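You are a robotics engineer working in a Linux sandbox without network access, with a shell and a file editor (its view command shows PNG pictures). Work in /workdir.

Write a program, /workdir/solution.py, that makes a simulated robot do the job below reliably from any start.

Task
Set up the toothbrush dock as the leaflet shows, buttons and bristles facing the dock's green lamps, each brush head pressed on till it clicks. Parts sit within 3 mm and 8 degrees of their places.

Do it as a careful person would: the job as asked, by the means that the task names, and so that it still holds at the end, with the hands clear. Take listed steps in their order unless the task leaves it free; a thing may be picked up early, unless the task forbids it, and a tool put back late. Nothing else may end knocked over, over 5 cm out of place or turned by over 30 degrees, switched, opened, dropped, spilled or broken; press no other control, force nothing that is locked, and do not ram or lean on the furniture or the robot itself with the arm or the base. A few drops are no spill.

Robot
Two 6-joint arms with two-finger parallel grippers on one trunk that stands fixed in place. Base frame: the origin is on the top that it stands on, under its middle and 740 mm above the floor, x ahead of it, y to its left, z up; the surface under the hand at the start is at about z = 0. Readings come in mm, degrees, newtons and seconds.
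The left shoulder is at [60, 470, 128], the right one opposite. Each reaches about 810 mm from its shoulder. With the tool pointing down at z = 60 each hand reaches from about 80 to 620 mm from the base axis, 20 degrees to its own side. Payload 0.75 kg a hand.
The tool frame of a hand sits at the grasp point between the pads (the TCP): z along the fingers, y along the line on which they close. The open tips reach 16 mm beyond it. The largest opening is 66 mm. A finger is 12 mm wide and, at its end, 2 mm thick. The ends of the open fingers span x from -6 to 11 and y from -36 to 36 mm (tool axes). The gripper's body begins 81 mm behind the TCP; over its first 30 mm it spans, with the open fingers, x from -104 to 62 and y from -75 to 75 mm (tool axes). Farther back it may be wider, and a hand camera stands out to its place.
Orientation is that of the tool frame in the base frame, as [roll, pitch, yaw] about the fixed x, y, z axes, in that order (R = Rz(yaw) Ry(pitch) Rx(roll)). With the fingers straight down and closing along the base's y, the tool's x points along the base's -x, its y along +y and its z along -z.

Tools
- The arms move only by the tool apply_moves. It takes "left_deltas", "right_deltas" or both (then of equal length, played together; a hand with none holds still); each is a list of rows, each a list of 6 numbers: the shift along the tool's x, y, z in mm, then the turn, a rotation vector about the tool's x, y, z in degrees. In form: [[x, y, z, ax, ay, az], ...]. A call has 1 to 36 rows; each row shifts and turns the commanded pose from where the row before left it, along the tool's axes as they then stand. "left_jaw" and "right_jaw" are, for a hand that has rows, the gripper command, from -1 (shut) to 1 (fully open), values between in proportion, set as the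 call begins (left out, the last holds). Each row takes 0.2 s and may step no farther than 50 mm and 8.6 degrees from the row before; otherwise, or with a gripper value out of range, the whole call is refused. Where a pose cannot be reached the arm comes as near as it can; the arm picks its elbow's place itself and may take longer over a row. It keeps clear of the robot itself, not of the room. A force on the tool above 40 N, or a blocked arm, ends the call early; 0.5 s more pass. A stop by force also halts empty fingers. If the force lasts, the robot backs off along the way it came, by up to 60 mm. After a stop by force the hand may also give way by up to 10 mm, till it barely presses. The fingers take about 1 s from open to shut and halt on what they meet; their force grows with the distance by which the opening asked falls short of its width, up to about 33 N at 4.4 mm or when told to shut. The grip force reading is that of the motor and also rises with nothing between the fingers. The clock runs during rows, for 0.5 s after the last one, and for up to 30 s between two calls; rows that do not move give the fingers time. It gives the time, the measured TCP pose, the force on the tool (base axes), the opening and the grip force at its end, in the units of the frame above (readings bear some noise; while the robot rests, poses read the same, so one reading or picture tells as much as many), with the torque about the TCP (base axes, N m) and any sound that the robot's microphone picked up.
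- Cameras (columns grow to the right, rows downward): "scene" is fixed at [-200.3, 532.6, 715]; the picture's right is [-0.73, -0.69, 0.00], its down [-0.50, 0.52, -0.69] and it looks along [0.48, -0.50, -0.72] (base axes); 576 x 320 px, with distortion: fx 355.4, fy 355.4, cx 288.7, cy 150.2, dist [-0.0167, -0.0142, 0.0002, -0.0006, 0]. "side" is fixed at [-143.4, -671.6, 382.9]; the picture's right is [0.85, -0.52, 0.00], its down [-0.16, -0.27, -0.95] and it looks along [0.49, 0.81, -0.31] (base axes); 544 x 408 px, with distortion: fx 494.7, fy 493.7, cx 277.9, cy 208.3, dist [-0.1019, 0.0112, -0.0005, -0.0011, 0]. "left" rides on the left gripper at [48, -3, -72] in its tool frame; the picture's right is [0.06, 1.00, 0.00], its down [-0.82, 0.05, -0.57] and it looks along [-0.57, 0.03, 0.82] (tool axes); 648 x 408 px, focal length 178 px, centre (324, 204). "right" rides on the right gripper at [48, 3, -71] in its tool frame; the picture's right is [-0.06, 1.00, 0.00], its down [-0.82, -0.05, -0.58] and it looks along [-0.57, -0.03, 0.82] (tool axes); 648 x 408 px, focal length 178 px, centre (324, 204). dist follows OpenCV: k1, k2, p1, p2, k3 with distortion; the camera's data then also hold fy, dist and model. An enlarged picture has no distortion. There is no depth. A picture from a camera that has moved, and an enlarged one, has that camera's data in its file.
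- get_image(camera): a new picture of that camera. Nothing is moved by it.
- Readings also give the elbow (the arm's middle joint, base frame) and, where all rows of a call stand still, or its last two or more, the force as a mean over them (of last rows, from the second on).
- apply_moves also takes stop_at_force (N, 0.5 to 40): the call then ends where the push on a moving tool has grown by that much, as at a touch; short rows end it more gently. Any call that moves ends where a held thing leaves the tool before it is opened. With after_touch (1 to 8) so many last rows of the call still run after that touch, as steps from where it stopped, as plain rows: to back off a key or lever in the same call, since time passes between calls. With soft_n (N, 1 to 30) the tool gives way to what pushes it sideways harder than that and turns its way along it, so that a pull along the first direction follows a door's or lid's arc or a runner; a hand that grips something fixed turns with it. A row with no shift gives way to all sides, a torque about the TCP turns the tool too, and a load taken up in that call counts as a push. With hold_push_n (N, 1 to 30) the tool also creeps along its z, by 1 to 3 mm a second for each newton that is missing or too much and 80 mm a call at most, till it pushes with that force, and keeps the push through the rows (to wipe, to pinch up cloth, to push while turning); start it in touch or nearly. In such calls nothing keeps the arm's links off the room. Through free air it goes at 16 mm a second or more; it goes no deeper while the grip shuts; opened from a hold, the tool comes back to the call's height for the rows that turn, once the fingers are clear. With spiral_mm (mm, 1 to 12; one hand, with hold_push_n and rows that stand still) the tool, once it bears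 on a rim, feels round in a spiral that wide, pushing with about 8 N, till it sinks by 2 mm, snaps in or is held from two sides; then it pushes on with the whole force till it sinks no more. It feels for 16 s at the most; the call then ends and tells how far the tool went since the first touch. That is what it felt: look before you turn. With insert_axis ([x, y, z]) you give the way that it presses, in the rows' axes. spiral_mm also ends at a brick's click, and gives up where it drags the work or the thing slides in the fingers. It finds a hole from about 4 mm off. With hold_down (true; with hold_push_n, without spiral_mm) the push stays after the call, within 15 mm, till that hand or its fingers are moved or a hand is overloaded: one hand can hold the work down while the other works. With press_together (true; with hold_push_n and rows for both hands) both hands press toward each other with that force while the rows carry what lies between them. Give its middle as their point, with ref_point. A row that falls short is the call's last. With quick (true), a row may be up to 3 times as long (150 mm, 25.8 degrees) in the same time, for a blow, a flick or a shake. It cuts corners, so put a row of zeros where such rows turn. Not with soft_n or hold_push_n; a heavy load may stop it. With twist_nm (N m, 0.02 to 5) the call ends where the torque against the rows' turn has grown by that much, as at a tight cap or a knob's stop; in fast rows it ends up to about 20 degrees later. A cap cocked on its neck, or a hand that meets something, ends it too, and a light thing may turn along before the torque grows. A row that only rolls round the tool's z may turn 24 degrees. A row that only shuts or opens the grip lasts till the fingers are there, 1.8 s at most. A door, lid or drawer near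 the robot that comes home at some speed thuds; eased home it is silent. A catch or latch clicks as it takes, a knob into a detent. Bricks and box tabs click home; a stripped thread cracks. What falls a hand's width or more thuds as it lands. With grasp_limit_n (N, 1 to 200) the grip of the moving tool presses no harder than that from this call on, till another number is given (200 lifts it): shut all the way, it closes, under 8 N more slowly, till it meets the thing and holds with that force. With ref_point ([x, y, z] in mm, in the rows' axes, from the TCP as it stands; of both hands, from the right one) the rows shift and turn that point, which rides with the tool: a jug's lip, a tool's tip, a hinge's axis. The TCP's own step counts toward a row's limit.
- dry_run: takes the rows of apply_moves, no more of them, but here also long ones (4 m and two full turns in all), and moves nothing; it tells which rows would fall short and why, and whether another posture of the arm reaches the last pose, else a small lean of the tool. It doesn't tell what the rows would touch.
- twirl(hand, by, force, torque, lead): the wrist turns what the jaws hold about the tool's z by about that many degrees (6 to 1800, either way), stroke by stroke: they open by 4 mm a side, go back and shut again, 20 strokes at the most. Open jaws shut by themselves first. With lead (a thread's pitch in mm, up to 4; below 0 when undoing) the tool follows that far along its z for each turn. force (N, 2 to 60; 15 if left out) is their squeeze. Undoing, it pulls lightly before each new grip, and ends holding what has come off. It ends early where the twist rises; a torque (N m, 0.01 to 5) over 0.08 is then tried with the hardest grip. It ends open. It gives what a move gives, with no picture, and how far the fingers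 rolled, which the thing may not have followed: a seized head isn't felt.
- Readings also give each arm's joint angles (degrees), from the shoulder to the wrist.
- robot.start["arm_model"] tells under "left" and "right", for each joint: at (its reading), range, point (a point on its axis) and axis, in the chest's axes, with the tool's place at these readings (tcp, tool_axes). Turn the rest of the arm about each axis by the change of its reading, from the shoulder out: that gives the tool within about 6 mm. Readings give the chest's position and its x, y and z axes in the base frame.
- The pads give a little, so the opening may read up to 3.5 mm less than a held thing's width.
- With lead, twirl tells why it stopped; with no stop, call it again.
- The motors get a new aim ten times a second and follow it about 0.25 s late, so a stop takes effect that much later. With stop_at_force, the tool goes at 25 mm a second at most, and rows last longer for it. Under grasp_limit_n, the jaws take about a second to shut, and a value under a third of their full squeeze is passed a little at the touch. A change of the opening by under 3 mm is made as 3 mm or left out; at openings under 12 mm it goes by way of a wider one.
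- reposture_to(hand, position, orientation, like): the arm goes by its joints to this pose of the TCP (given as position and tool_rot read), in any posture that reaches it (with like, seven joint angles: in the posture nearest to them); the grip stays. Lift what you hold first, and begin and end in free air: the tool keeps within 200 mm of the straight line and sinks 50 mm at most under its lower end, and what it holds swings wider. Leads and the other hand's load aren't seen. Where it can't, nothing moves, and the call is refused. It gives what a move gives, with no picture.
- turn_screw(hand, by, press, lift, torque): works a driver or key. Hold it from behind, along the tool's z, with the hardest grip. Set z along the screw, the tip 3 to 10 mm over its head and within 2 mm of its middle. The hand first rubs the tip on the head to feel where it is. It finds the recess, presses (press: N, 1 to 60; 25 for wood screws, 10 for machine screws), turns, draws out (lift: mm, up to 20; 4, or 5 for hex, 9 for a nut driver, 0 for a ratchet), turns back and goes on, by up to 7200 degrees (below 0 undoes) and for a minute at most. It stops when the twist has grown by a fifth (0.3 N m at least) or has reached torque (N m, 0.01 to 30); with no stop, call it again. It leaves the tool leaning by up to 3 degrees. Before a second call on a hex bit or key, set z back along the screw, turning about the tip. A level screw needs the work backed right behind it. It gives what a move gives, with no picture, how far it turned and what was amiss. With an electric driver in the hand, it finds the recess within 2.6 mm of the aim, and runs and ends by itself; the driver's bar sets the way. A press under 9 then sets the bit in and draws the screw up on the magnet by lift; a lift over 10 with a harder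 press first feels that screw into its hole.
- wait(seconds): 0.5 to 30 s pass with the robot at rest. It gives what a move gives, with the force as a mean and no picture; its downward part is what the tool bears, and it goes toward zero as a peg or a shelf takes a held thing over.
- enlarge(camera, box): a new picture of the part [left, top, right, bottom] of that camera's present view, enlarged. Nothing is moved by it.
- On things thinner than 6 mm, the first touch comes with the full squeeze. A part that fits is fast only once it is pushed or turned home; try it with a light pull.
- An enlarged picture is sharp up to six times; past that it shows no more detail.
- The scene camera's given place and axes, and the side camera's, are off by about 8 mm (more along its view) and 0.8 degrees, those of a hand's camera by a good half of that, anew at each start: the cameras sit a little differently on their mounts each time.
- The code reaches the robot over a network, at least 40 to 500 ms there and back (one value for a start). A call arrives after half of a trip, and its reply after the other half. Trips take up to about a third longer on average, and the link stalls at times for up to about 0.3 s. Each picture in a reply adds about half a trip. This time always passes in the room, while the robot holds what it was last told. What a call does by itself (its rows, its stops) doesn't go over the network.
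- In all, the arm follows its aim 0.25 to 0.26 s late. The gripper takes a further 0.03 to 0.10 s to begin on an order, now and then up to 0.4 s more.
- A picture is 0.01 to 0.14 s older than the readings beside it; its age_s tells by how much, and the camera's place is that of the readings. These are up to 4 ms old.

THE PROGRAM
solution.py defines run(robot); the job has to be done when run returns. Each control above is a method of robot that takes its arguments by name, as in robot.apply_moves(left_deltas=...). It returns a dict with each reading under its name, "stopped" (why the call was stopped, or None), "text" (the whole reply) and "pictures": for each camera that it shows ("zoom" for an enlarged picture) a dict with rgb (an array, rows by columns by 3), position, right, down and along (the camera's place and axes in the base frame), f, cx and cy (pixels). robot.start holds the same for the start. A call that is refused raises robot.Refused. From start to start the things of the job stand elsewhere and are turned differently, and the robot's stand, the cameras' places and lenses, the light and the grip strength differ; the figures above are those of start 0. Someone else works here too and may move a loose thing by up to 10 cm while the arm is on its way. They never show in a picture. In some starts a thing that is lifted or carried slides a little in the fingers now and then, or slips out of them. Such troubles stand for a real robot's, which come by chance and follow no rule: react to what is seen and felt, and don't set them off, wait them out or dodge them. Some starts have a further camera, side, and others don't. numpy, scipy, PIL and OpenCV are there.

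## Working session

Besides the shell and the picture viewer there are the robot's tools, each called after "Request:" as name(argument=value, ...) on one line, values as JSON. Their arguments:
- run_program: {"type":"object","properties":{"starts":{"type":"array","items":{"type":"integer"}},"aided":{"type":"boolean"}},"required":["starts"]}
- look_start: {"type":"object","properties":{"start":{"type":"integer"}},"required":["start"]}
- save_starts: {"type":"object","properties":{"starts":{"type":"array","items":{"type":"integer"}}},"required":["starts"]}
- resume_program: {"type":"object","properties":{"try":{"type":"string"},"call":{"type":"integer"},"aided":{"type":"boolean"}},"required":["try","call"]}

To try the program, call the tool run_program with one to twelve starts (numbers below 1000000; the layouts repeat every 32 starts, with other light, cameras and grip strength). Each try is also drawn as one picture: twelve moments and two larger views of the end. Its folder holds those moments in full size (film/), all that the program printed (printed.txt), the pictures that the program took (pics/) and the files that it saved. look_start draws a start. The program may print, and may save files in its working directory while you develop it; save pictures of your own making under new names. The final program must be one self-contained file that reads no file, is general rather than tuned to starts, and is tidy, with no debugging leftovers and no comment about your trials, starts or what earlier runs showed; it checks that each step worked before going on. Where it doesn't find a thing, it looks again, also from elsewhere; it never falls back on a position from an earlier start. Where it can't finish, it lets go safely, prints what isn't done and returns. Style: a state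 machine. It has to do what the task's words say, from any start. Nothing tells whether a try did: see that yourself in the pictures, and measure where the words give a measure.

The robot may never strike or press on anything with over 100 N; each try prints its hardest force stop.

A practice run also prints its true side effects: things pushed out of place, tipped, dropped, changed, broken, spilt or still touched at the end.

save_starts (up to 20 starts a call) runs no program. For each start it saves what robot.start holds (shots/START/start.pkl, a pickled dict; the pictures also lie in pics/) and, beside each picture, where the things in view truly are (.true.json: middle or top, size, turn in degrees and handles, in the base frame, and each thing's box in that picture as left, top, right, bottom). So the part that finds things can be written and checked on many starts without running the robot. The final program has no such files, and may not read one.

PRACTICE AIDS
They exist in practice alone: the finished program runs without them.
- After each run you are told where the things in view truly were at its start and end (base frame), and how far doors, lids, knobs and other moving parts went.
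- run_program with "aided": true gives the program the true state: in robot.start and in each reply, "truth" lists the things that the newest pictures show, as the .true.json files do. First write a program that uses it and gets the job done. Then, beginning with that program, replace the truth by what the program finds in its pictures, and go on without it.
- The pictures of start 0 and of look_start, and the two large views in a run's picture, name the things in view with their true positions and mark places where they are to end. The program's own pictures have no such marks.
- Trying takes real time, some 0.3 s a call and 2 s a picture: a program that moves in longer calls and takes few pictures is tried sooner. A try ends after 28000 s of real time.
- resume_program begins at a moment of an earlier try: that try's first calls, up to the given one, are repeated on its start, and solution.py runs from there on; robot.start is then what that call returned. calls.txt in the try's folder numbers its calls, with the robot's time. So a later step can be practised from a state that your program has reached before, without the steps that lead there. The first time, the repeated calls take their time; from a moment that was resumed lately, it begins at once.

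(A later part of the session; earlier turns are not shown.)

```bash
cd /workdir/dev; ls -la; wc -l m*.py; ls /workdir/runs | tail -20
```

```text
total 261732
drwxr-xr-x 10 agent agent      4096 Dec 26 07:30 .
drwxr-xr-x  7 agent agent      4096 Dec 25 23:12 ..
drwxr-xr-x  2 agent agent      4096 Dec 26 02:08 bak1
drwxr-xr-x  2 agent agent      4096 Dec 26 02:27 bak2
drwxr-xr-x  2 agent agent      4096 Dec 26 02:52 bak3
drwxr-xr-x  2 agent agent      4096 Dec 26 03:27 bak4
drwxr-xr-x  2 agent agent      4096 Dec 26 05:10 bak5
drwxr-xr-x  2 agent agent      4096 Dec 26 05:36 bak6
drwxr-xr-x  2 agent agent      4096 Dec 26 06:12 bak7
drwxr-xr-x  2 agent agent      4096 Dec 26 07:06 bak8
-rw-r--r--  1 agent agent 267296473 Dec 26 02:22 black.pkl
-rw-r--r--  1 agent agent      1258 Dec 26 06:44 build.py
-rw-r--r--  1 agent agent       295 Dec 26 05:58 cmp.py
-rw-r--r--  1 agent agent      2588 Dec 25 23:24 dbg.py
-rw-r--r--  1 agent agent      5988 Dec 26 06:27 dev_trace.py
-rwxr-xr-x  1 agent agent       382 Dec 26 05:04 dg.sh
-rw-r--r--  1 agent agent       722 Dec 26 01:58 ds.py
-rw-r--r--  1 agent agent       991 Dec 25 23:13 e1.py
-rw-r--r--  1 agent agent      2713 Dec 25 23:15 e2.py
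-rw-r--r--  1 agent agent      1392 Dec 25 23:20 e3.py
-rw-r--r--  1 agent agent      2060 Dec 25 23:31 e4.py
-rw-r--r--  1 agent agent      1295 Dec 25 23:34 e5.py
-rw-r--r--  1 agent agent      1274 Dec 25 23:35 e6.py
-rw-r--r--  1 agent agent      1200 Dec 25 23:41 e7.py
-rw-r--r--  1 agent agent       172 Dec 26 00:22 ed.py
-rwxr-xr-x  1 agent agent       423 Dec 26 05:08 fl.sh
-rw-r--r--  1 agent agent        80 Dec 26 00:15 head.txt
-rw-r--r--  1 agent agent     29800 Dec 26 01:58 heads.pkl
-rw-r--r--  1 agent agent      1035 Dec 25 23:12 layouts.py
-rwxr-xr-x  1 agent agent       265 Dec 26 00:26 lg.sh
-rw-r--r--  1 agent agent        73 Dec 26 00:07 m0_dev.py
-rw-r--r--  1 agent agent      6556 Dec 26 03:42 m1_kin.py
-rw-r--r--  1 agent agent      9192 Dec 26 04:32 m2_shape.py
-rw-r--r--  1 agent agent      9696 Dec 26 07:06 m3_edge.py
-rw-r--r--  1 agent agent     11412 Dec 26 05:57 m4_parts.py
-rw-r--r--  1 agent agent     12791 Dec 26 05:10 m5_arm.py
-rw-r--r--  1 agent agent     18729 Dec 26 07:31 m6_space.py
-rw-r--r--  1 agent agent     24450 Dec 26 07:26 m7_eyes.py
-rw-r--r--  1 agent agent     38629 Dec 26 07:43 m8_job.py
-rw-r--r--  1 agent agent       698 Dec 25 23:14 mont.py
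-rw-r--r--  1 agent agent      4128 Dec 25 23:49 old_m1.py
-rw-r--r--  1 agent agent     22817 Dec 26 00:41 old_m8.py
-rw-r--r--  1 agent agent      5546 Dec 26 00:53 p1.py
-rw-r--r--  1 agent agent      5843 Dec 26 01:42 p2.py
-rw-r--r--  1 agent agent      1120 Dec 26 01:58 p3.py
-rw-r--r--  1 agent agent     13997 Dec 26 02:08 p4.py
-rw-r--r--  1 agent agent     13251 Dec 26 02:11 p5.py
-rw-r--r--  1 agent agent      2818 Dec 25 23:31 probe2.py
-rw-r--r--  1 agent agent      2871 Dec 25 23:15 probe_lib.py
-rw-r--r--  1 agent agent       818 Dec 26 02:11 rf.py
-rwxr-xr-x  1 agent agent       275 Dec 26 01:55 sm.sh
-rw-r--r--  1 agent agent       901 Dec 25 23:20 t1.py
-rw-r--r--  1 agent agent      1899 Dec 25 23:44 t10.py
-rw-r--r--  1 agent agent      1528 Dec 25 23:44 t11.py
-rw-r--r--  1 agent agent      3031 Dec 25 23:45 t12.py
-rw-r--r--  1 agent agent      1677 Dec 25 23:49 t13.py
-rw-r--r--  1 agent agent      1767 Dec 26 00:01 t14.py
-rw-r--r--  1 agent agent      1816 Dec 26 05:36 t15.py
-rw-r--r--  1 agent agent       798 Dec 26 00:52 t16.py
-rw-r--r--  1 agent agent       912 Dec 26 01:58 t17.py
-rw-r--r--  1 agent agent       748 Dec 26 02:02 t18.py
-rw-r--r--  1 agent agent      1231 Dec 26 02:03 t19.py
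-rw-r--r--  1 agent agent       339 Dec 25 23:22 t2.py
-rw-r--r--  1 agent agent      1794 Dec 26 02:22 t20.py
-rw-r--r--  1 agent agent       915 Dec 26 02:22 t21.py
-rw-r--r--  1 agent agent       677 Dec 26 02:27 t22.py
-rw-r--r--  1 agent agent      1430 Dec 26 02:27 t23.py
-rw-r--r--  1 agent agent      1214 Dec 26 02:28 t24.py
-rw-r--r--  1 agent agent      2395 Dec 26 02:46 t25.py
-rw-r--r--  1 agent agent       817 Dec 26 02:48 t26.py
-rw-r--r--  1 agent agent       294 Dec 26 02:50 t27.py
-rw-r--r--  1 agent agent       735 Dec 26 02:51 t28.py
-rw-r--r--  1 agent agent       510 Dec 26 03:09 t29.py
-rw-r--r--  1 agent agent      1775 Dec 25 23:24 t3.py
-rw-r--r--  1 agent agent       737 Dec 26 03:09 t30.py
-rw-r--r--  1 agent agent       626 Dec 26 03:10 t31.py
-rw-r--r--  1 agent agent      1365 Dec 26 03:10 t32.py
-rw-r--r--  1 agent agent      1313 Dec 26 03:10 t33.py
-rw-r--r--  1 agent agent       809 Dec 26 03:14 t34.py
-rw-r--r--  1 agent agent      1724 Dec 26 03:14 t35.py
-rw-r--r--  1 agent agent       803 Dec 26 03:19 t36.py
-rw-r--r--  1 agent agent       987 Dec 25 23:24 t4.py
-rw-r--r--  1 agent agent       332 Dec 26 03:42 t40.py
-rw-r--r--  1 agent agent       848 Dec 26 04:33 t41.py
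-rw-r--r--  1 agent agent       197 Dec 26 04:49 t42.py
-rw-r--r--  1 agent agent       539 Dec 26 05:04 t43.py
-rw-r--r--  1 agent agent      1298 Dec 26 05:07 t44.py
-rw-r--r--  1 agent agent      1398 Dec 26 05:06 t45.py
-rw-r--r--  1 agent agent      1166 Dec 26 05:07 t46.py
-rw-r--r--  1 agent agent       731 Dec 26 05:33 t47.py
-rw-r--r--  1 agent agent      1575 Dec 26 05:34 t48.py
-rw-r--r--  1 agent agent       420 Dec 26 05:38 t49.py
-rw-r--r--  1 agent agent      1573 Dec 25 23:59 t5.py
-rw-r--r--  1 agent agent      1704 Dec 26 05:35 t50.py
-rw-r--r--  1 agent agent       885 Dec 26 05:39 t51.py
-rw-r--r--  1 agent agent       876 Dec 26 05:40 t52.py
-rw-r--r--  1 agent agent      1821 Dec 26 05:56 t53.py
-rw-r--r--  1 agent agent       313 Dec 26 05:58 t54.py
-rw-r--r--  1 agent agent      3101 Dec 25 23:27 t6.py
-rw-r--r--  1 agent agent       621 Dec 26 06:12 t60.py
-rw-r--r--  1 agent agent      1181 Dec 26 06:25 t61.py
-rw-r--r--  1 agent agent       432 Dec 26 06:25 t62.py
-rw-r--r--  1 agent agent      1226 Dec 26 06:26 t63.py
-rw-r--r--  1 agent agent       778 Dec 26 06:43 t64.py
-rw-r--r--  1 agent agent       407 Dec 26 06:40 t65.py
-rw-r--r--  1 agent agent      1860 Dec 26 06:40 t66.py
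-rw-r--r--  1 agent agent       689 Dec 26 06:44 t67.py
-rw-r--r--  1 agent agent       888 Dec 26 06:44 t68.py
-rw-r--r--  1 agent agent      1117 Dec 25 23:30 t7.py
-rw-r--r--  1 agent agent       461 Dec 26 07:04 t70.py
-rw-r--r--  1 agent agent      1075 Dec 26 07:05 t71.py
-rw-r--r--  1 agent agent       961 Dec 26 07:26 t72.py
-rw-r--r--  1 agent agent      1298 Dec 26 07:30 t73.py
-rw-r--r--  1 agent agent      1124 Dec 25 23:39 t8.py
-rw-r--r--  1 agent agent       574 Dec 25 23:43 t9.py
-rw-r--r--  1 agent agent       626 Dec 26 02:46 v1.py
-rw-r--r--  1 agent agent      1449 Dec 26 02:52 vf.py
-rw-r--r--  1 agent agent       813 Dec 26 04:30 vv.py
-rw-r--r--  1 agent agent        52 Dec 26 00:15 x1.py
-rw-r--r--  1 agent agent      1572 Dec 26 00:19 x2.py
-rw-r--r--  1 agent agent      1908 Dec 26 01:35 x3.py
-rw-r--r--  1 agent agent       934 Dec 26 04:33 x4.py
-rw-r--r--  1 agent agent       128 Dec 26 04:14 x4a.py
-rw-r--r--  1 agent agent       932 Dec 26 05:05 x5.py
-rw-r--r--  1 agent agent       218 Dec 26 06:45 x6.py
     3 m0_dev.py
   187 m1_kin.py
   160 m2_shape.py
   184 m3_edge.py
   214 m4_parts.py
   246 m5_arm.py
   338 m6_space.py
   395 m7_eyes.py
   749 m8_job.py
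    15 mont.py
  2491 total
039_start59
039_start60
039_start61
039_start62
039_start63
039_start66
039_start79
040_start79
041_start64
041_start65
041_start68
041_start69
041_start70
041_start71
041_start72
041_start73
042_start113
042_start145
042_start81
042_start89
```

```bash
cd /workdir/dev; cat m7_eyes.py
```

```text
from m6_space import *  # BUILD-DROP
# ---------------------------------------------------------------- finding and measuring things

TABLE_COLOUR = np.array([82.4, 63.2, 50.7])   # as it looks where white is neutral
TABLE_AREA = ((-210, 660), (-500, 620))
CLEAR_ROWS = 150                              # the fingers hide what lies below this row of a hand's picture
PANEL, FLANKS = (np.array([(side * x, y, z) for side in (-1, 1) for z in (58, 66, 74, 82, 90, 108)]) for x, y in ((3.5, -14.6), (8.8, -10.8)))
PANEL_TURNS = np.arange(-180.0, 180.0, 3.0)
LAMPS = np.array([(k * POST_PITCH + x, -31, DOCK_TOP) for k in (-1, 0, 1) for x in (-4, 0, 4)], float)
BLUR = {"leaflet": 40.0, "dock": 6.0}          # by which a white thing's place in a picture is in doubt
FLAT_KINDS = ("dock", "holder", "tray")
LEAST_SHARE = {"dock": 0.6, "tray": 0.55, "holder": 0.45, "leaflet": 0.3, "handle": 0.5, "ring": 0.6, "head": 0.66}


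def table_gain(pic):
    """The gain that gives the table its usual colour, or None if too little of it shows."""
    x, y = mesh(np.arange(-60, 560, 8), np.arange(-420, 460, 8))
    uv = pic.project(np.column_stack([x, y, 0 * x]))
    uv = uv[pic.holds(uv)].astype(int)
    r, g, b = pic.raw[uv[:, 1], uv[:, 0]].T
    brown = (r > 1.12 * g) & (r > 1.3 * b) & (r > 30)
    return TABLE_COLOUR / np.median([r[brown], g[brown], b[brown]], 1) if brown.sum() > 150 else None


def silhouette(pic, corners):
    """The pixels covered by the hull of some points."""
    mask = np.zeros(pic.raw.shape[:2], np.uint8)
    local = carry(inv(pic.camera), corners)
    pairs = (local[:, None] + np.linspace(0, 1, 9)[:, None, None, None] * (local[None] - local[:, None])).reshape(-1, 3)
    ahead = local if local[:, 2].min() > 8 else pairs[pairs[:, 2] > 8]
    if len(ahead) > 2:
        uv = np.clip(pic.centre + pic.f * ahead[:, :2] / ahead[:, 2:], -5000, 5000)
        cv2.fillConvexPoly(mask, cv2.convexHull(uv.round().astype(np.int32)), 1)
    return mask > 0


def open_view(pic, things, rods):
    """The pixels that show neither the fingers nor one of these things and rods."""
    hulls = [carry(pic.arm.tool_at(pic.q), finger_hull(pic.opening, side)) for side in (-1, 1)]
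    for thing in things:
        grown = thing.shape.corners[:, None] + box_corners([BLUR.get(thing.kind, 0.0)] * 3, 0)
        hulls.append(carry(thing.T, grown.reshape(-1, 3) if thing.kind in BLUR else thing.shape.corners))
    hulls += [np.vstack([end + around(r, (-20, 20), 10) for end in (a, b)]) for a, b, r in rods]
    hidden = np.any([silhouette(pic, hull) for hull in hulls], 0)
    return cv2.dilate(hidden.astype(np.uint8), np.ones((3, 3), np.uint8)) == 0


class Evidence:
    """Where in some pictures the colour of a thing shows."""

    def __init__(self, pics, thing, known=(), cargo=()):
        self.thing, self.maps = thing, []
        self.floors = [other for other in known if other.kind in FLAT_KINDS and thing.fell_at is not None]
        hiding = [other for other in known if other not in self.floors or other.stuff == thing.stuff or other.stuff == SLATE and thing.stuff == BLACK]
        for pic in pics:
            like = cv2.blur(search_likeness(pic.rgb, thing.stuff), (2, 2))
            seen = open_view(pic, hiding, pic.robot_rods if thing.stuff in (BLACK, SLATE) else ())
            for tray in (floor for floor in self.floors if floor.kind == "tray" and thing.stuff == WHITE):
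                seen |= silhouette(pic, carry(tray.T, tray.inner)) & open_view(pic, [other for other in hiding if other.kind != "dock"], ())
            if any(piece.kind == "tray" for piece in cargo):
                like = np.maximum(like, search_likeness(pic.rgb, SLATE))
            for stuff in {piece.stuff for piece in cargo}:
                seen &= search_likeness(pic.rgb, stuff) < np.maximum(like, 0.5)
            self.maps.append((pic, np.pad(like * seen, 1), np.pad(seen, 1)))

    def _sample(self, points):
        for pic, like, seen in self.maps:
            u, v = np.moveaxis(np.clip(pic.project(points) + 1.5, 0, pic.size + 1).astype(int), -1, 0)
            yield like[v, u], seen[v, u]

    def scores(self, poses):
        """Each picture's vote on each pose: up to 0.6 where colour fills the thing and ends with it, 0 where nothing shows."""
        inner = [(like - 0.4 * seen).mean(-1) for like, seen in self._sample(carry(poses, self.thing.inner))]
        outer = [like.mean(-1) for like, _ in self._sample(carry(poses, self.thing.outer))]
        return np.array(inner) - 0.6 * np.array(outer)

    def best(self, poses, count=3, apart=35.0):
        """The likeliest of these poses, well apart from each other, with their scores."""
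        found = []
        if len(poses):
            scores = np.concatenate([self.scores(poses[k:k + 4000]).sum(0) for k in range(0, len(poses), 4000)])
            middles = carry(poses, self.thing.middle[None])[:, 0]
            while len(found) < count and scores.max() > 0.08:
                k = scores.argmax()
                found.append((float(scores[k]), poses[k]))
                scores[np.linalg.norm(middles - middles[k], axis=1) < apart] = -1
        return found

    def spread_over(self, rest, area, step, yaws):
        """Poses all over an area, in one way of resting, where the thing's colour shows at all."""
        x, y = mesh(np.arange(*area[0], step), np.arange(*area[1], step))
        spots, middle = np.column_stack([x, y, 0 * x]), carry(rest, self.thing.inner).mean(0)
        nearby = (spots + np.outer(self.ground(spots) + middle[2], UP))[:, None] + around(0.3 * self.thing.size[1], [0], 4)
        shows = np.max([like.mean(-1) for like, _ in self._sample(nearby)], 0)
        rows = np.argsort(-shows)[:min((shows > 0.3).sum(), 60000 // len(yaws))]
        turns = pose(R=spin(2, np.asarray(yaws, float))) @ shifted(rest, middle * (-1, -1, 0))
        poses = shifted(turns[None], spots[rows, None]).reshape(-1, 4, 4)
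        return self.rested(poses) if self.floors and len(poses) else poses

    def ground(self, points):
        """The height of what lies beneath these points."""
        heights, slack = np.zeros(points.shape[:-1]), 10.0 if self.thing.kind == "tray" else 3.0
        for floor in self.floors:
            local = carry(inv(floor.T), points)[..., :2]
            tops = [((np.abs(local) < floor.size[:2] / 2).all(-1), TRAY_FLOOR if floor.kind == "tray" else floor.size[2])]
            tops += [((np.abs(local - place[:2, 3]) < np.maximum(half[:2], slack)).all(-1), place[2, 3] + half[2]) for place, half in floor.boxes]
            tops += [(np.linalg.norm(local - top[:2], axis=-1) < radius + slack, top[2] + radius) for _, top, radius in floor.rods]
            heights = np.maximum(heights, np.max([over * (floor.T[2, 3] + height) for over, height in tops], 0))
        return heights

    def rested(self, poses):
        """Poses on the table, raised and tilted so that the thing lies as low as it can on what is beneath it."""
        points = carry(poses, self.thing.inner)
        middles, heights = points.mean(1), self.ground(points)
        rises, slopes = heights.max(1), np.zeros((len(poses), 2))
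        rows = np.flatnonzero(np.ptp(heights, axis=1) > 0)
        heights, levers = heights[rows], (points - middles[:, None])[rows, :, :2]
        for slope in np.column_stack(mesh(*[np.linspace(-0.56, 0.56, 15)] * 2)):
            rise = (heights - levers @ slope).max(1) + 5 * slope @ slope
            lower = rise < rises[rows]
            rises[rows[lower]], slopes[rows[lower]] = rise[lower], slope
        x, y = np.degrees(np.arctan(slopes.T))
        return shifted(turned_about(poses, middles, spin(0, y) @ spin(1, -x)), np.outer(rises, UP))


def search_likeness(rgb, stuff):
    """Likeness in a picture whose brightness is known from the table."""
    top = rgb.max(-1)
    brightness = {WHITE: ramp(top, 105, 140), WOOD: ramp(top, 90, 115), SLATE: ramp(top, 45, 65) * ramp(top, 175, 145), BLACK: ramp(top, 80, 55)}
    return (likeness(rgb, stuff) * brightness.get(stuff, 1.0)).astype(np.float32)


def guesses(evidence, area=TABLE_AREA):
    """The likeliest poses of a thing that stands on the table or has fallen over."""
    thing, all_round = evidence.thing, np.arange(0, 360, 10)
    if thing.kind == "leaflet":
        x, y, yaw = mesh(np.arange(400, 760, 12), np.arange(-400, 500, 12), np.arange(-126, -52, 4))
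        return evidence.best(pose(np.column_stack([x, y, 0 * x]), spin(2, yaw)), apart=70)
    if thing.kind in FLAT_KINDS:
        return evidence.best(evidence.spread_over(EYE, area, 7, np.arange(0, 180, 6)))
    lying = pose((0, 0, thing.size[0] / 2), spin(0, -90.0))
    if thing.kind == "ring":
        on_edge = evidence.best(evidence.spread_over(lying, area, 3, all_round[:18]), 1) if thing.fell_at is not None else []
        return evidence.best(evidence.spread_over(EYE, area, 3, [0])) + on_edge
    return evidence.best(np.concatenate([evidence.spread_over(EYE, area, 4, [0]), evidence.spread_over(lying, area, 6, all_round)]), 4)


def loose_spread(T, across, yaw, up=0.5, lean=0.3):
    """Covariance, in a thing's axes, of a doubt that is given along and about the table's axes, at the thing's origin."""
    return moved_spread(pose(R=T[:3, :3].T), spread_of(across, across, up, lean, lean, yaw))


def levelled(thing, T, cov):
    """A prior pose and its covariance, with the height and lean put right for a thing that stands on something known."""
    if thing.level is None:
        return T, cov
    free = np.array([1, 1, 0, 0, 0, 1])
    return upright(*T[:2, 3], thing.level, yaw_of(T)), cov * np.outer(free, free) + spread_of(0.5, 0.5, 0.9, 0.6, 0.6, 0)


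def spins(*angles):
    return pose(R=spin(2, np.array(angles, float)))


def spins_of(thing):
    """Turns about its axis from which to begin the fit of a thing that may have spun."""
    return spins(0, -14, 14, -30, 30, -50, 50) if thing.kind == "head" else spins(0)


def panel_votes(pic, T, others):
    """For each turn of a handle: how well a white panel stands out from the flanks there, and whether it would be in full sight."""
    eye, poses = pic.camera[:3, 3], T @ pose(R=spin(2, PANEL_TURNS))
    points = np.stack([carry(poses, PANEL), carry(poses, FLANKS)])
    uv, local_eye = pic.project(points), carry(inv(poses), eye[None])
    to_panel, to_flank = unit(local_eye - PANEL), unit(local_eye - FLANKS)
    flat = unit(to_panel[..., :2])
    seen = (to_panel[..., 1] < -0.05) & ((to_flank * unit(FLANKS * (1, 1, 0))).sum(-1) > 0.05) & pic.holds(uv).all(0)
    seen &= np.abs(PANEL[:, 0] * flat[..., 1] - PANEL[:, 1] * flat[..., 0]) < 12
    for shape, place in others:
        hidden = shape.blocks(carry(inv(place), eye), carry(inv(place), points.reshape(-1, 3)), 2.5)
        seen &= ~hidden.reshape(points.shape[:-1]).any(0)
    a, b = pic.colours(uv[0]), pic.colours(uv[1])
    white = ramp(saturation(a), 0.24, 0.12) * ramp(a.min(-1), 55, 95)
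    edge = np.maximum(ramp(np.log((a.min(-1) + 5) / (b.min(-1) + 5)), 0.15, 0.45), ramp(saturation(b) - saturation(a), 0.08, 0.2))
    votes = (white * edge * seen).sum(1) / np.maximum(seen.sum(1), 8)
    return gaussian_filter1d(votes, 1.5, mode="wrap"), seen.sum(1) >= 6


def better(near, far):
    """The fit near the expected pose, unless the one from a wider search is clearly better; it takes more to believe in a spin."""
    if not (near and far):
        return near or far
    spun = abs(yaw_of(inv(near.T) @ far.T)) > 8
    return far if far.merit > near.merit + (0.08 if spun else 0.04) else near


class Eyes:
    def __init__(self, robot, arms, things):
        self.robot, self.things = robot, things
        self.calibration, self.dice = Calibration(arms), np.random.default_rng(0)
        self.lens = {arm.side: Picture(robot.start["pictures"][arm.side]) for arm in arms}
        self.gain = {side: table_gain(lens) for side, lens in self.lens.items()}

    def known(self, but=None):
        return [thing for thing in self.things if thing.T is not None and thing is not but]

    def picture(self, arm, points=None, pad=6.0):
        """The whole view of a hand's camera, or the part of it that holds these points."""
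        if points is None:
            reply = self.robot.get_image(camera=arm.side)
        else:
            lens = self.lens[arm.side]
            lens.camera = arm.camera_at(arm.q)
            uv = np.clip(lens.project(points), 0, lens.size)
            size = lens.size * np.clip(((np.ptp(uv, axis=0) + 2 * pad) / lens.size).max(), 1 / 6, 1)
            corner = np.clip((uv.min(0) + uv.max(0) - size) / 2, 0, lens.size - size)
            reply = self.robot.enlarge(camera=arm.side, box=[float(v) for v in (*corner, *(corner + size))])
        arm.listen(reply)
        pic = Picture(reply["pictures"][arm.side if points is None else "zoom"])
        pic.arm, pic.opening, pic.q = arm, arm.opening, arm.posture_in(pic)
        pic.camera = arm.camera_at(pic.q)
        pic.robot_rods = [rod for other in self.calibration.arms for rod in arm_rods(other)[:3 if other is arm else 5]]
        gain = table_gain(pic) if points is None else None
        self.gain[arm.side] = self.gain[arm.side] if gain is None else gain
        if self.gain[arm.side] is not None:
            pic.rgb = pic.raw * self.gain[arm.side].astype(np.float32)
        if arm.load:
            arm.load.put(arm.tool_at(pic.q) @ arm.in_hand)
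        return pic

    def in_the_way(self, eye, thing, T):
        """The shapes and poses of things that may stand between an eye and this thing."""
        sight, found = carry(T, thing.middle) - eye, []
        placed = [(other, other.T) for other in self.known(but=thing)]
        if thing.T is None and thing.was is not None:
            placed += [(other, T @ inv(thing.was) @ other.was) for other in self.things if other.rests_on is thing and other.T is None]
        for other, place in placed:
            offset = carry(place, other.middle) - eye
            gap = np.linalg.norm(offset - sight * np.clip(offset @ sight / (sight @ sight), 0, 1))
            if gap < (np.linalg.norm(other.size) + np.linalg.norm(thing.size)) / 2 and other not in thing.riders:
                found.append((other.shape, place))
        return found

    def hiding(self, pic, thing, T):
        return self.in_the_way(pic.camera[:3, 3], thing, T) + [(finger_cover(pic.opening), pic.arm.tool_at(pic.q))]

    def shows(self, arm, q, thing, focus=None):
        """How many points of a thing's outline the camera would see from a posture, past the fingers and their load."""
        lens, tool = self.lens[arm.side], arm.tool_at(q)
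        lens.camera = arm.camera_at(q)
        others = [(shape, T) for shape, T in self.in_the_way(lens.camera[:3, 3], thing, thing.T) if shape is not arm.load.shape]
        uv = sight_lines(lens, thing.whole(thing.T, lens.camera), thing.T, others + [(arm.load.shape, tool @ arm.in_hand), (finger_cover(arm.opening), tool)])[0]
        box = lens.project(carry(thing.T, thing.shape.corners if focus is None else focus))
        return int(((uv > box.min(0)) & (uv < box.max(0))).all(1).sum())

    def fit(self, pic, thing, T, cov, starts=(EYE,), expected=False):
        """The best fit of a thing's outline from one or more starts, or None; less of it need show just where it is expected."""
        others = self.hiding(pic, thing, T)
        fit = best_fit([pic], thing.whole(T, pic.camera), [(T @ start, moved_spread(pose(R=start[:3, :3].T), cov)) for start in starts], others)
        trace_fit([pic], thing, T, cov, others, fit, starts)  # DEV
        near = expected and np.linalg.norm(carry(fit.T, thing.middle) - carry(T, thing.middle)) < (6.0 if fit.share > 0.9 else 3.0)
        share, count = (min(LEAST_SHARE[thing.kind], 0.42 if thing.kind == "handle" else 0.48), 20) if near else (LEAST_SHARE[thing.kind], 55 if thing.kind in ("dock", "tray") else 26)
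        return fit if fit.share >= share and fit.count >= count else None

    def measure(self, arm, thing, cov, focus=None):
        """Whether a thing is about where it was last seen; if so, it takes the place at which this camera sees it."""
        pic = self.picture(arm, carry(thing.T, thing.shape.corners if focus is None else focus), 10.0)
        T, cov = levelled(thing, thing.T, cov + self.calibration.doubt(arm, pic.q, thing.T, thing.mark, thing.last_view))
        fit = self.fit(pic, thing, T, cov, expected=True)
        if not fit or fit.share < (0.85 if thing.kind == "head" else 0.65):
            fit = better(fit, self.fit(pic, thing, *levelled(thing, T, 5 * cov), spins_of(thing)))
        if fit:
            thing.put(fit.T)
            thing.mark, thing.last_view = None, (arm, pic.q)
            if thing.kind == "handle":
                self.find_panel(pic, thing)
        return fit is not None

    def find_panel(self, pic, handle):
        """Turns a handle's pose to where its panel shows; if the panel is missing from where it should be, the front is unknown again."""
        votes, in_sight = panel_votes(pic, handle.T, self.hiding(pic, handle, handle.T) + [(rider.shape, rider.T) for rider in handle.riders])
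        turn, ahead = PANEL_TURNS[votes.argmax()], np.abs(PANEL_TURNS) <= 12
        trace("panel", handle.name, handle.faced, votes.max(), turn, votes[ahead].max(), in_sight[ahead].all())  # DEV
        T = handle.T @ upright(0, 0, 0, turn)
        squarely = votes.max() > 0.42 and panel_faces(T, pic.camera)
        if votes.max() > 0.42 and not handle.faced or squarely and (abs(turn) > 4 or not handle.sighted):
            handle.faced, handle.sighted = True, squarely
            fit = self.fit(pic, handle, T, spread_of(0.7, 0.7, 0.7, 0.4, 0.4, 4), spins(0, -7, 7), expected=True)
            handle.put(fit.T if fit else T)
        elif votes[ahead].max() < 0.15 and in_sight[ahead].all() and panel_faces(handle.T, pic.camera):
            handle.faced = handle.sighted = False

    def measure_load(self, arm):
        """Whether the part shows in the fingers; if so, the arm learns how it sits there, since it may have slid."""
        part = arm.load
        pad = pose(carry(inv(arm.in_hand), PAD), inv(arm.in_hand)[:3, :3])
        pic = self.picture(arm, carry(part.T, part.shape.corners), 14.0)
        fit = self.fit(pic, part, part.T, moved_spread(pad, spread_of(1.0, 0.5, 1.0, 0.7, 1.3, 1.3)), expected=True)
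        slides = [pad @ step_of((0, 0, 0, 0, tilt, 0)) @ inv(pad) for tilt in (-13, 13)] + list(spins_of(part))
        wide = moved_spread(pad, spread_of(4, 1, 4, 2, 6, 5))
        fit = better(fit, self.fit(pic, part, part.T, wide, slides))
        if part.kind in ("handle", "head") and not (fit and fit.share > 0.75):
            fit = better(fit, self.fit(pic, part, part.T, wide, pose(np.outer((-10, -20, -30), UP))))
        if fit:
            part.put(fit.T)
            arm.in_hand = inv(arm.tool_at(pic.q)) @ fit.T
        return fit is not None

    def identify(self, arm, thing, T, cov, mark=None):
        """Fits a thing of which only the rough place is known; gives the fit, or None, and the picture."""
        cov = cov + self.calibration.doubt(arm, arm.q, T, mark)
        reach = 2.5 * np.sqrt(np.linalg.eigvalsh(cov[:3, :3]).max())
        pic = self.picture(arm, carry(T, thing.bounds(reach / 2)))
        places = [T]
        if reach > 10 and thing.kind != "leaflet":
            places.append(self._centred(pic, thing, T, reach))
            cov = cov * min(1.0, (25 / reach) ** 2) + loose_spread(T, 2, 2 * (thing.kind != "ring"), min(reach / 5, 8), min(reach / 25, 1.5))
        if lies(T):
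            places.append(places[-1] @ turned_about(EYE, thing.inner.mean(0), spin(1, 180.0)))
        new_dock = thing.kind == "dock" and T is not thing.was
        turns = spins(*range(0, 360, 60 if thing.kind == "head" else 180 if new_dock else 360))
        fit = self.fit(pic, thing, T, cov + spread_of(0, 0, 0, 0, 0, 18 * (thing.kind == "head")), [inv(T) @ place @ turn for place in places for turn in turns])
        if fit and new_dock and likeness(pic.colours(pic.project(carry(fit.T, LAMPS))), LAMP).mean() < 0.25:
            fit = None
        return fit, pic

    def _centred(self, pic, thing, T, reach):
        """The pose near T at which the thing's colour best fills its outline."""
        yaws = (-12, -8, -4, 0, 4, 8, 12) if thing.kind != "ring" and (thing.size[0] > 100 or lies(T)) else [0]
        x, y, yaw = mesh(*[np.linspace(-reach, reach, 21)] * 2, yaws)
        middle = carry(T, thing.middle)
        poses = shifted(turned_about(T, middle, spin(2, yaw)), np.column_stack([x, y, 0 * x]))
        scores = Evidence([pic], thing).scores(poses)[0]
        good = scores > scores.max() - 0.02
        return shifted(turned_about(T, middle, spin(2, yaw[good].mean())), (x[good].mean(), y[good].mean(), 0))

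    def find_fingers(self, arm, pics):
        """Sets where the camera sits on the hand from pictures of the fingers."""
        place, cov, found = EYE, spread_of(4.5, 3, 4.8, 0.3, 0.3, 0.3), False
        for pic in pics:
            pic.camera = arm.mount
            fit = fit_pose([pic], finger_shape(pic.opening), place, cov, rounds=6)
            trace("fingers", arm.side, six(fit.T), fit.share)  # DEV
            if fit.share > 0.6:
                place, cov, found = fit.T, np.linalg.inv(np.linalg.inv(cov) + fit.info / 4), True
        arm.eye = inv(place) @ arm.mount
        arm.set_errors(arm.errors)
        return found

    def viewpoints(self, space, thing, T, facing=None, unlike=()):
        """Joint angles from which an arm sees the whole thing, the best first; the more they differ from some, the better."""
        arm, lens, dice = space.arm, self.lens[space.arm.side], self.dice
        middle, count = carry(T, thing.middle), 5000
        places = np.column_stack([middle[:2] + dice.normal(size=(count, 2)) * 170 + (0 if facing is None else 70 * facing[:2]), dice.uniform(np.clip(space.floor + 45, 120, 325), 350, count)])
        turns = tool_down(dice.uniform(-180, 180, count), dice.uniform(-28, 32, count)) @ spin(0, dice.uniform(-12, 12, count))
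        if facing is not None:
            x, y = (places[::2] - middle).T[:2]
            turns[::2] = tool_down(np.degrees(np.arctan2(y, x)), dice.uniform(-35, 45, len(x)))
        q = arm.joints_for(pose(places, turns))
        q = q[(joint_room(q) > 5) & (np.abs(places[:, 1]) < 540)]
        cameras = arm.camera_at(q)
        local = carry(inv(cameras), carry(T, thing.inner if thing.kind == "leaflet" else thing.bounds(10)))
        uv = lens.centre + lens.f * local[..., :2] / np.maximum(local[..., 2:], 1)
        between_fingers = (np.abs(uv[..., 0] - lens.centre[0]) < 45) & (uv[..., 1] > 8) & (uv[..., 1] < 340) & (facing is not None)
        outside = (((uv < (60, 8)) | (uv > (lens.size[0] - 60, CLEAR_ROWS))).any(-1) & ~between_fingers).mean(-1)
        sight = cameras[:, :3, 3] - middle
        slope = unit(sight)[:, 2]
        cost = 12 * outside + np.linalg.norm(sight, axis=1) / 130 + 4 * ramp(slope, 0.75, 0.35) + np.linalg.norm((q - arm.goal) * JOINT_COST, axis=1) / 130
        if facing is not None:
            cost -= 25 * np.minimum(unit(sight) @ facing, 0.36) + 3 * np.minimum(unit(sight[:, :2]) @ facing[:2], 0.9)
        if len(unlike):
            cost -= np.minimum(np.linalg.norm((q[:, None] - np.array(unlike)) * (1, 1, 1, 1.5, 1.5, 0.5), axis=2).min(1) / 25, 4.5)
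        rows = np.argsort(cost)
        rows = rows[outside[rows] < (0.55 if thing.kind == "leaflet" else 0.3)][:200]
        if len(rows):
            room = space.gaps(q[rows], FULL_OPENING)
            cost[rows] += np.where(room.min(1) > 22, 3 * ramp(room[:, 1:].min(1), 45, 22), np.inf)
            rows = rows[np.argsort(cost[rows])[:min(25, np.isfinite(cost[rows]).sum())]]
        points = carry(T, thing.inner) + 2 * UP
        for row in rows:
            eye = cameras[row, :3, 3]
            hidden = np.zeros(len(points), bool)
            for shape, place in self.in_the_way(eye, thing, T):
                hidden |= shape.blocks(carry(inv(place), eye), carry(inv(place), points), 0.0)
            cost[row] += 6 * hidden.mean()
        return q[rows[np.argsort(cost[rows])]]


def load_balls(arm):
    """Balls that fill what the hand holds, in the tool's frame."""
    if not arm.load:
        return np.zeros((0, 4))
    return np.vstack([np.column_stack([carry(arm.in_hand @ offset, piece.balls[:, :3]), piece.balls[:, 3]]) for piece, offset in arm.load.pieces])
```

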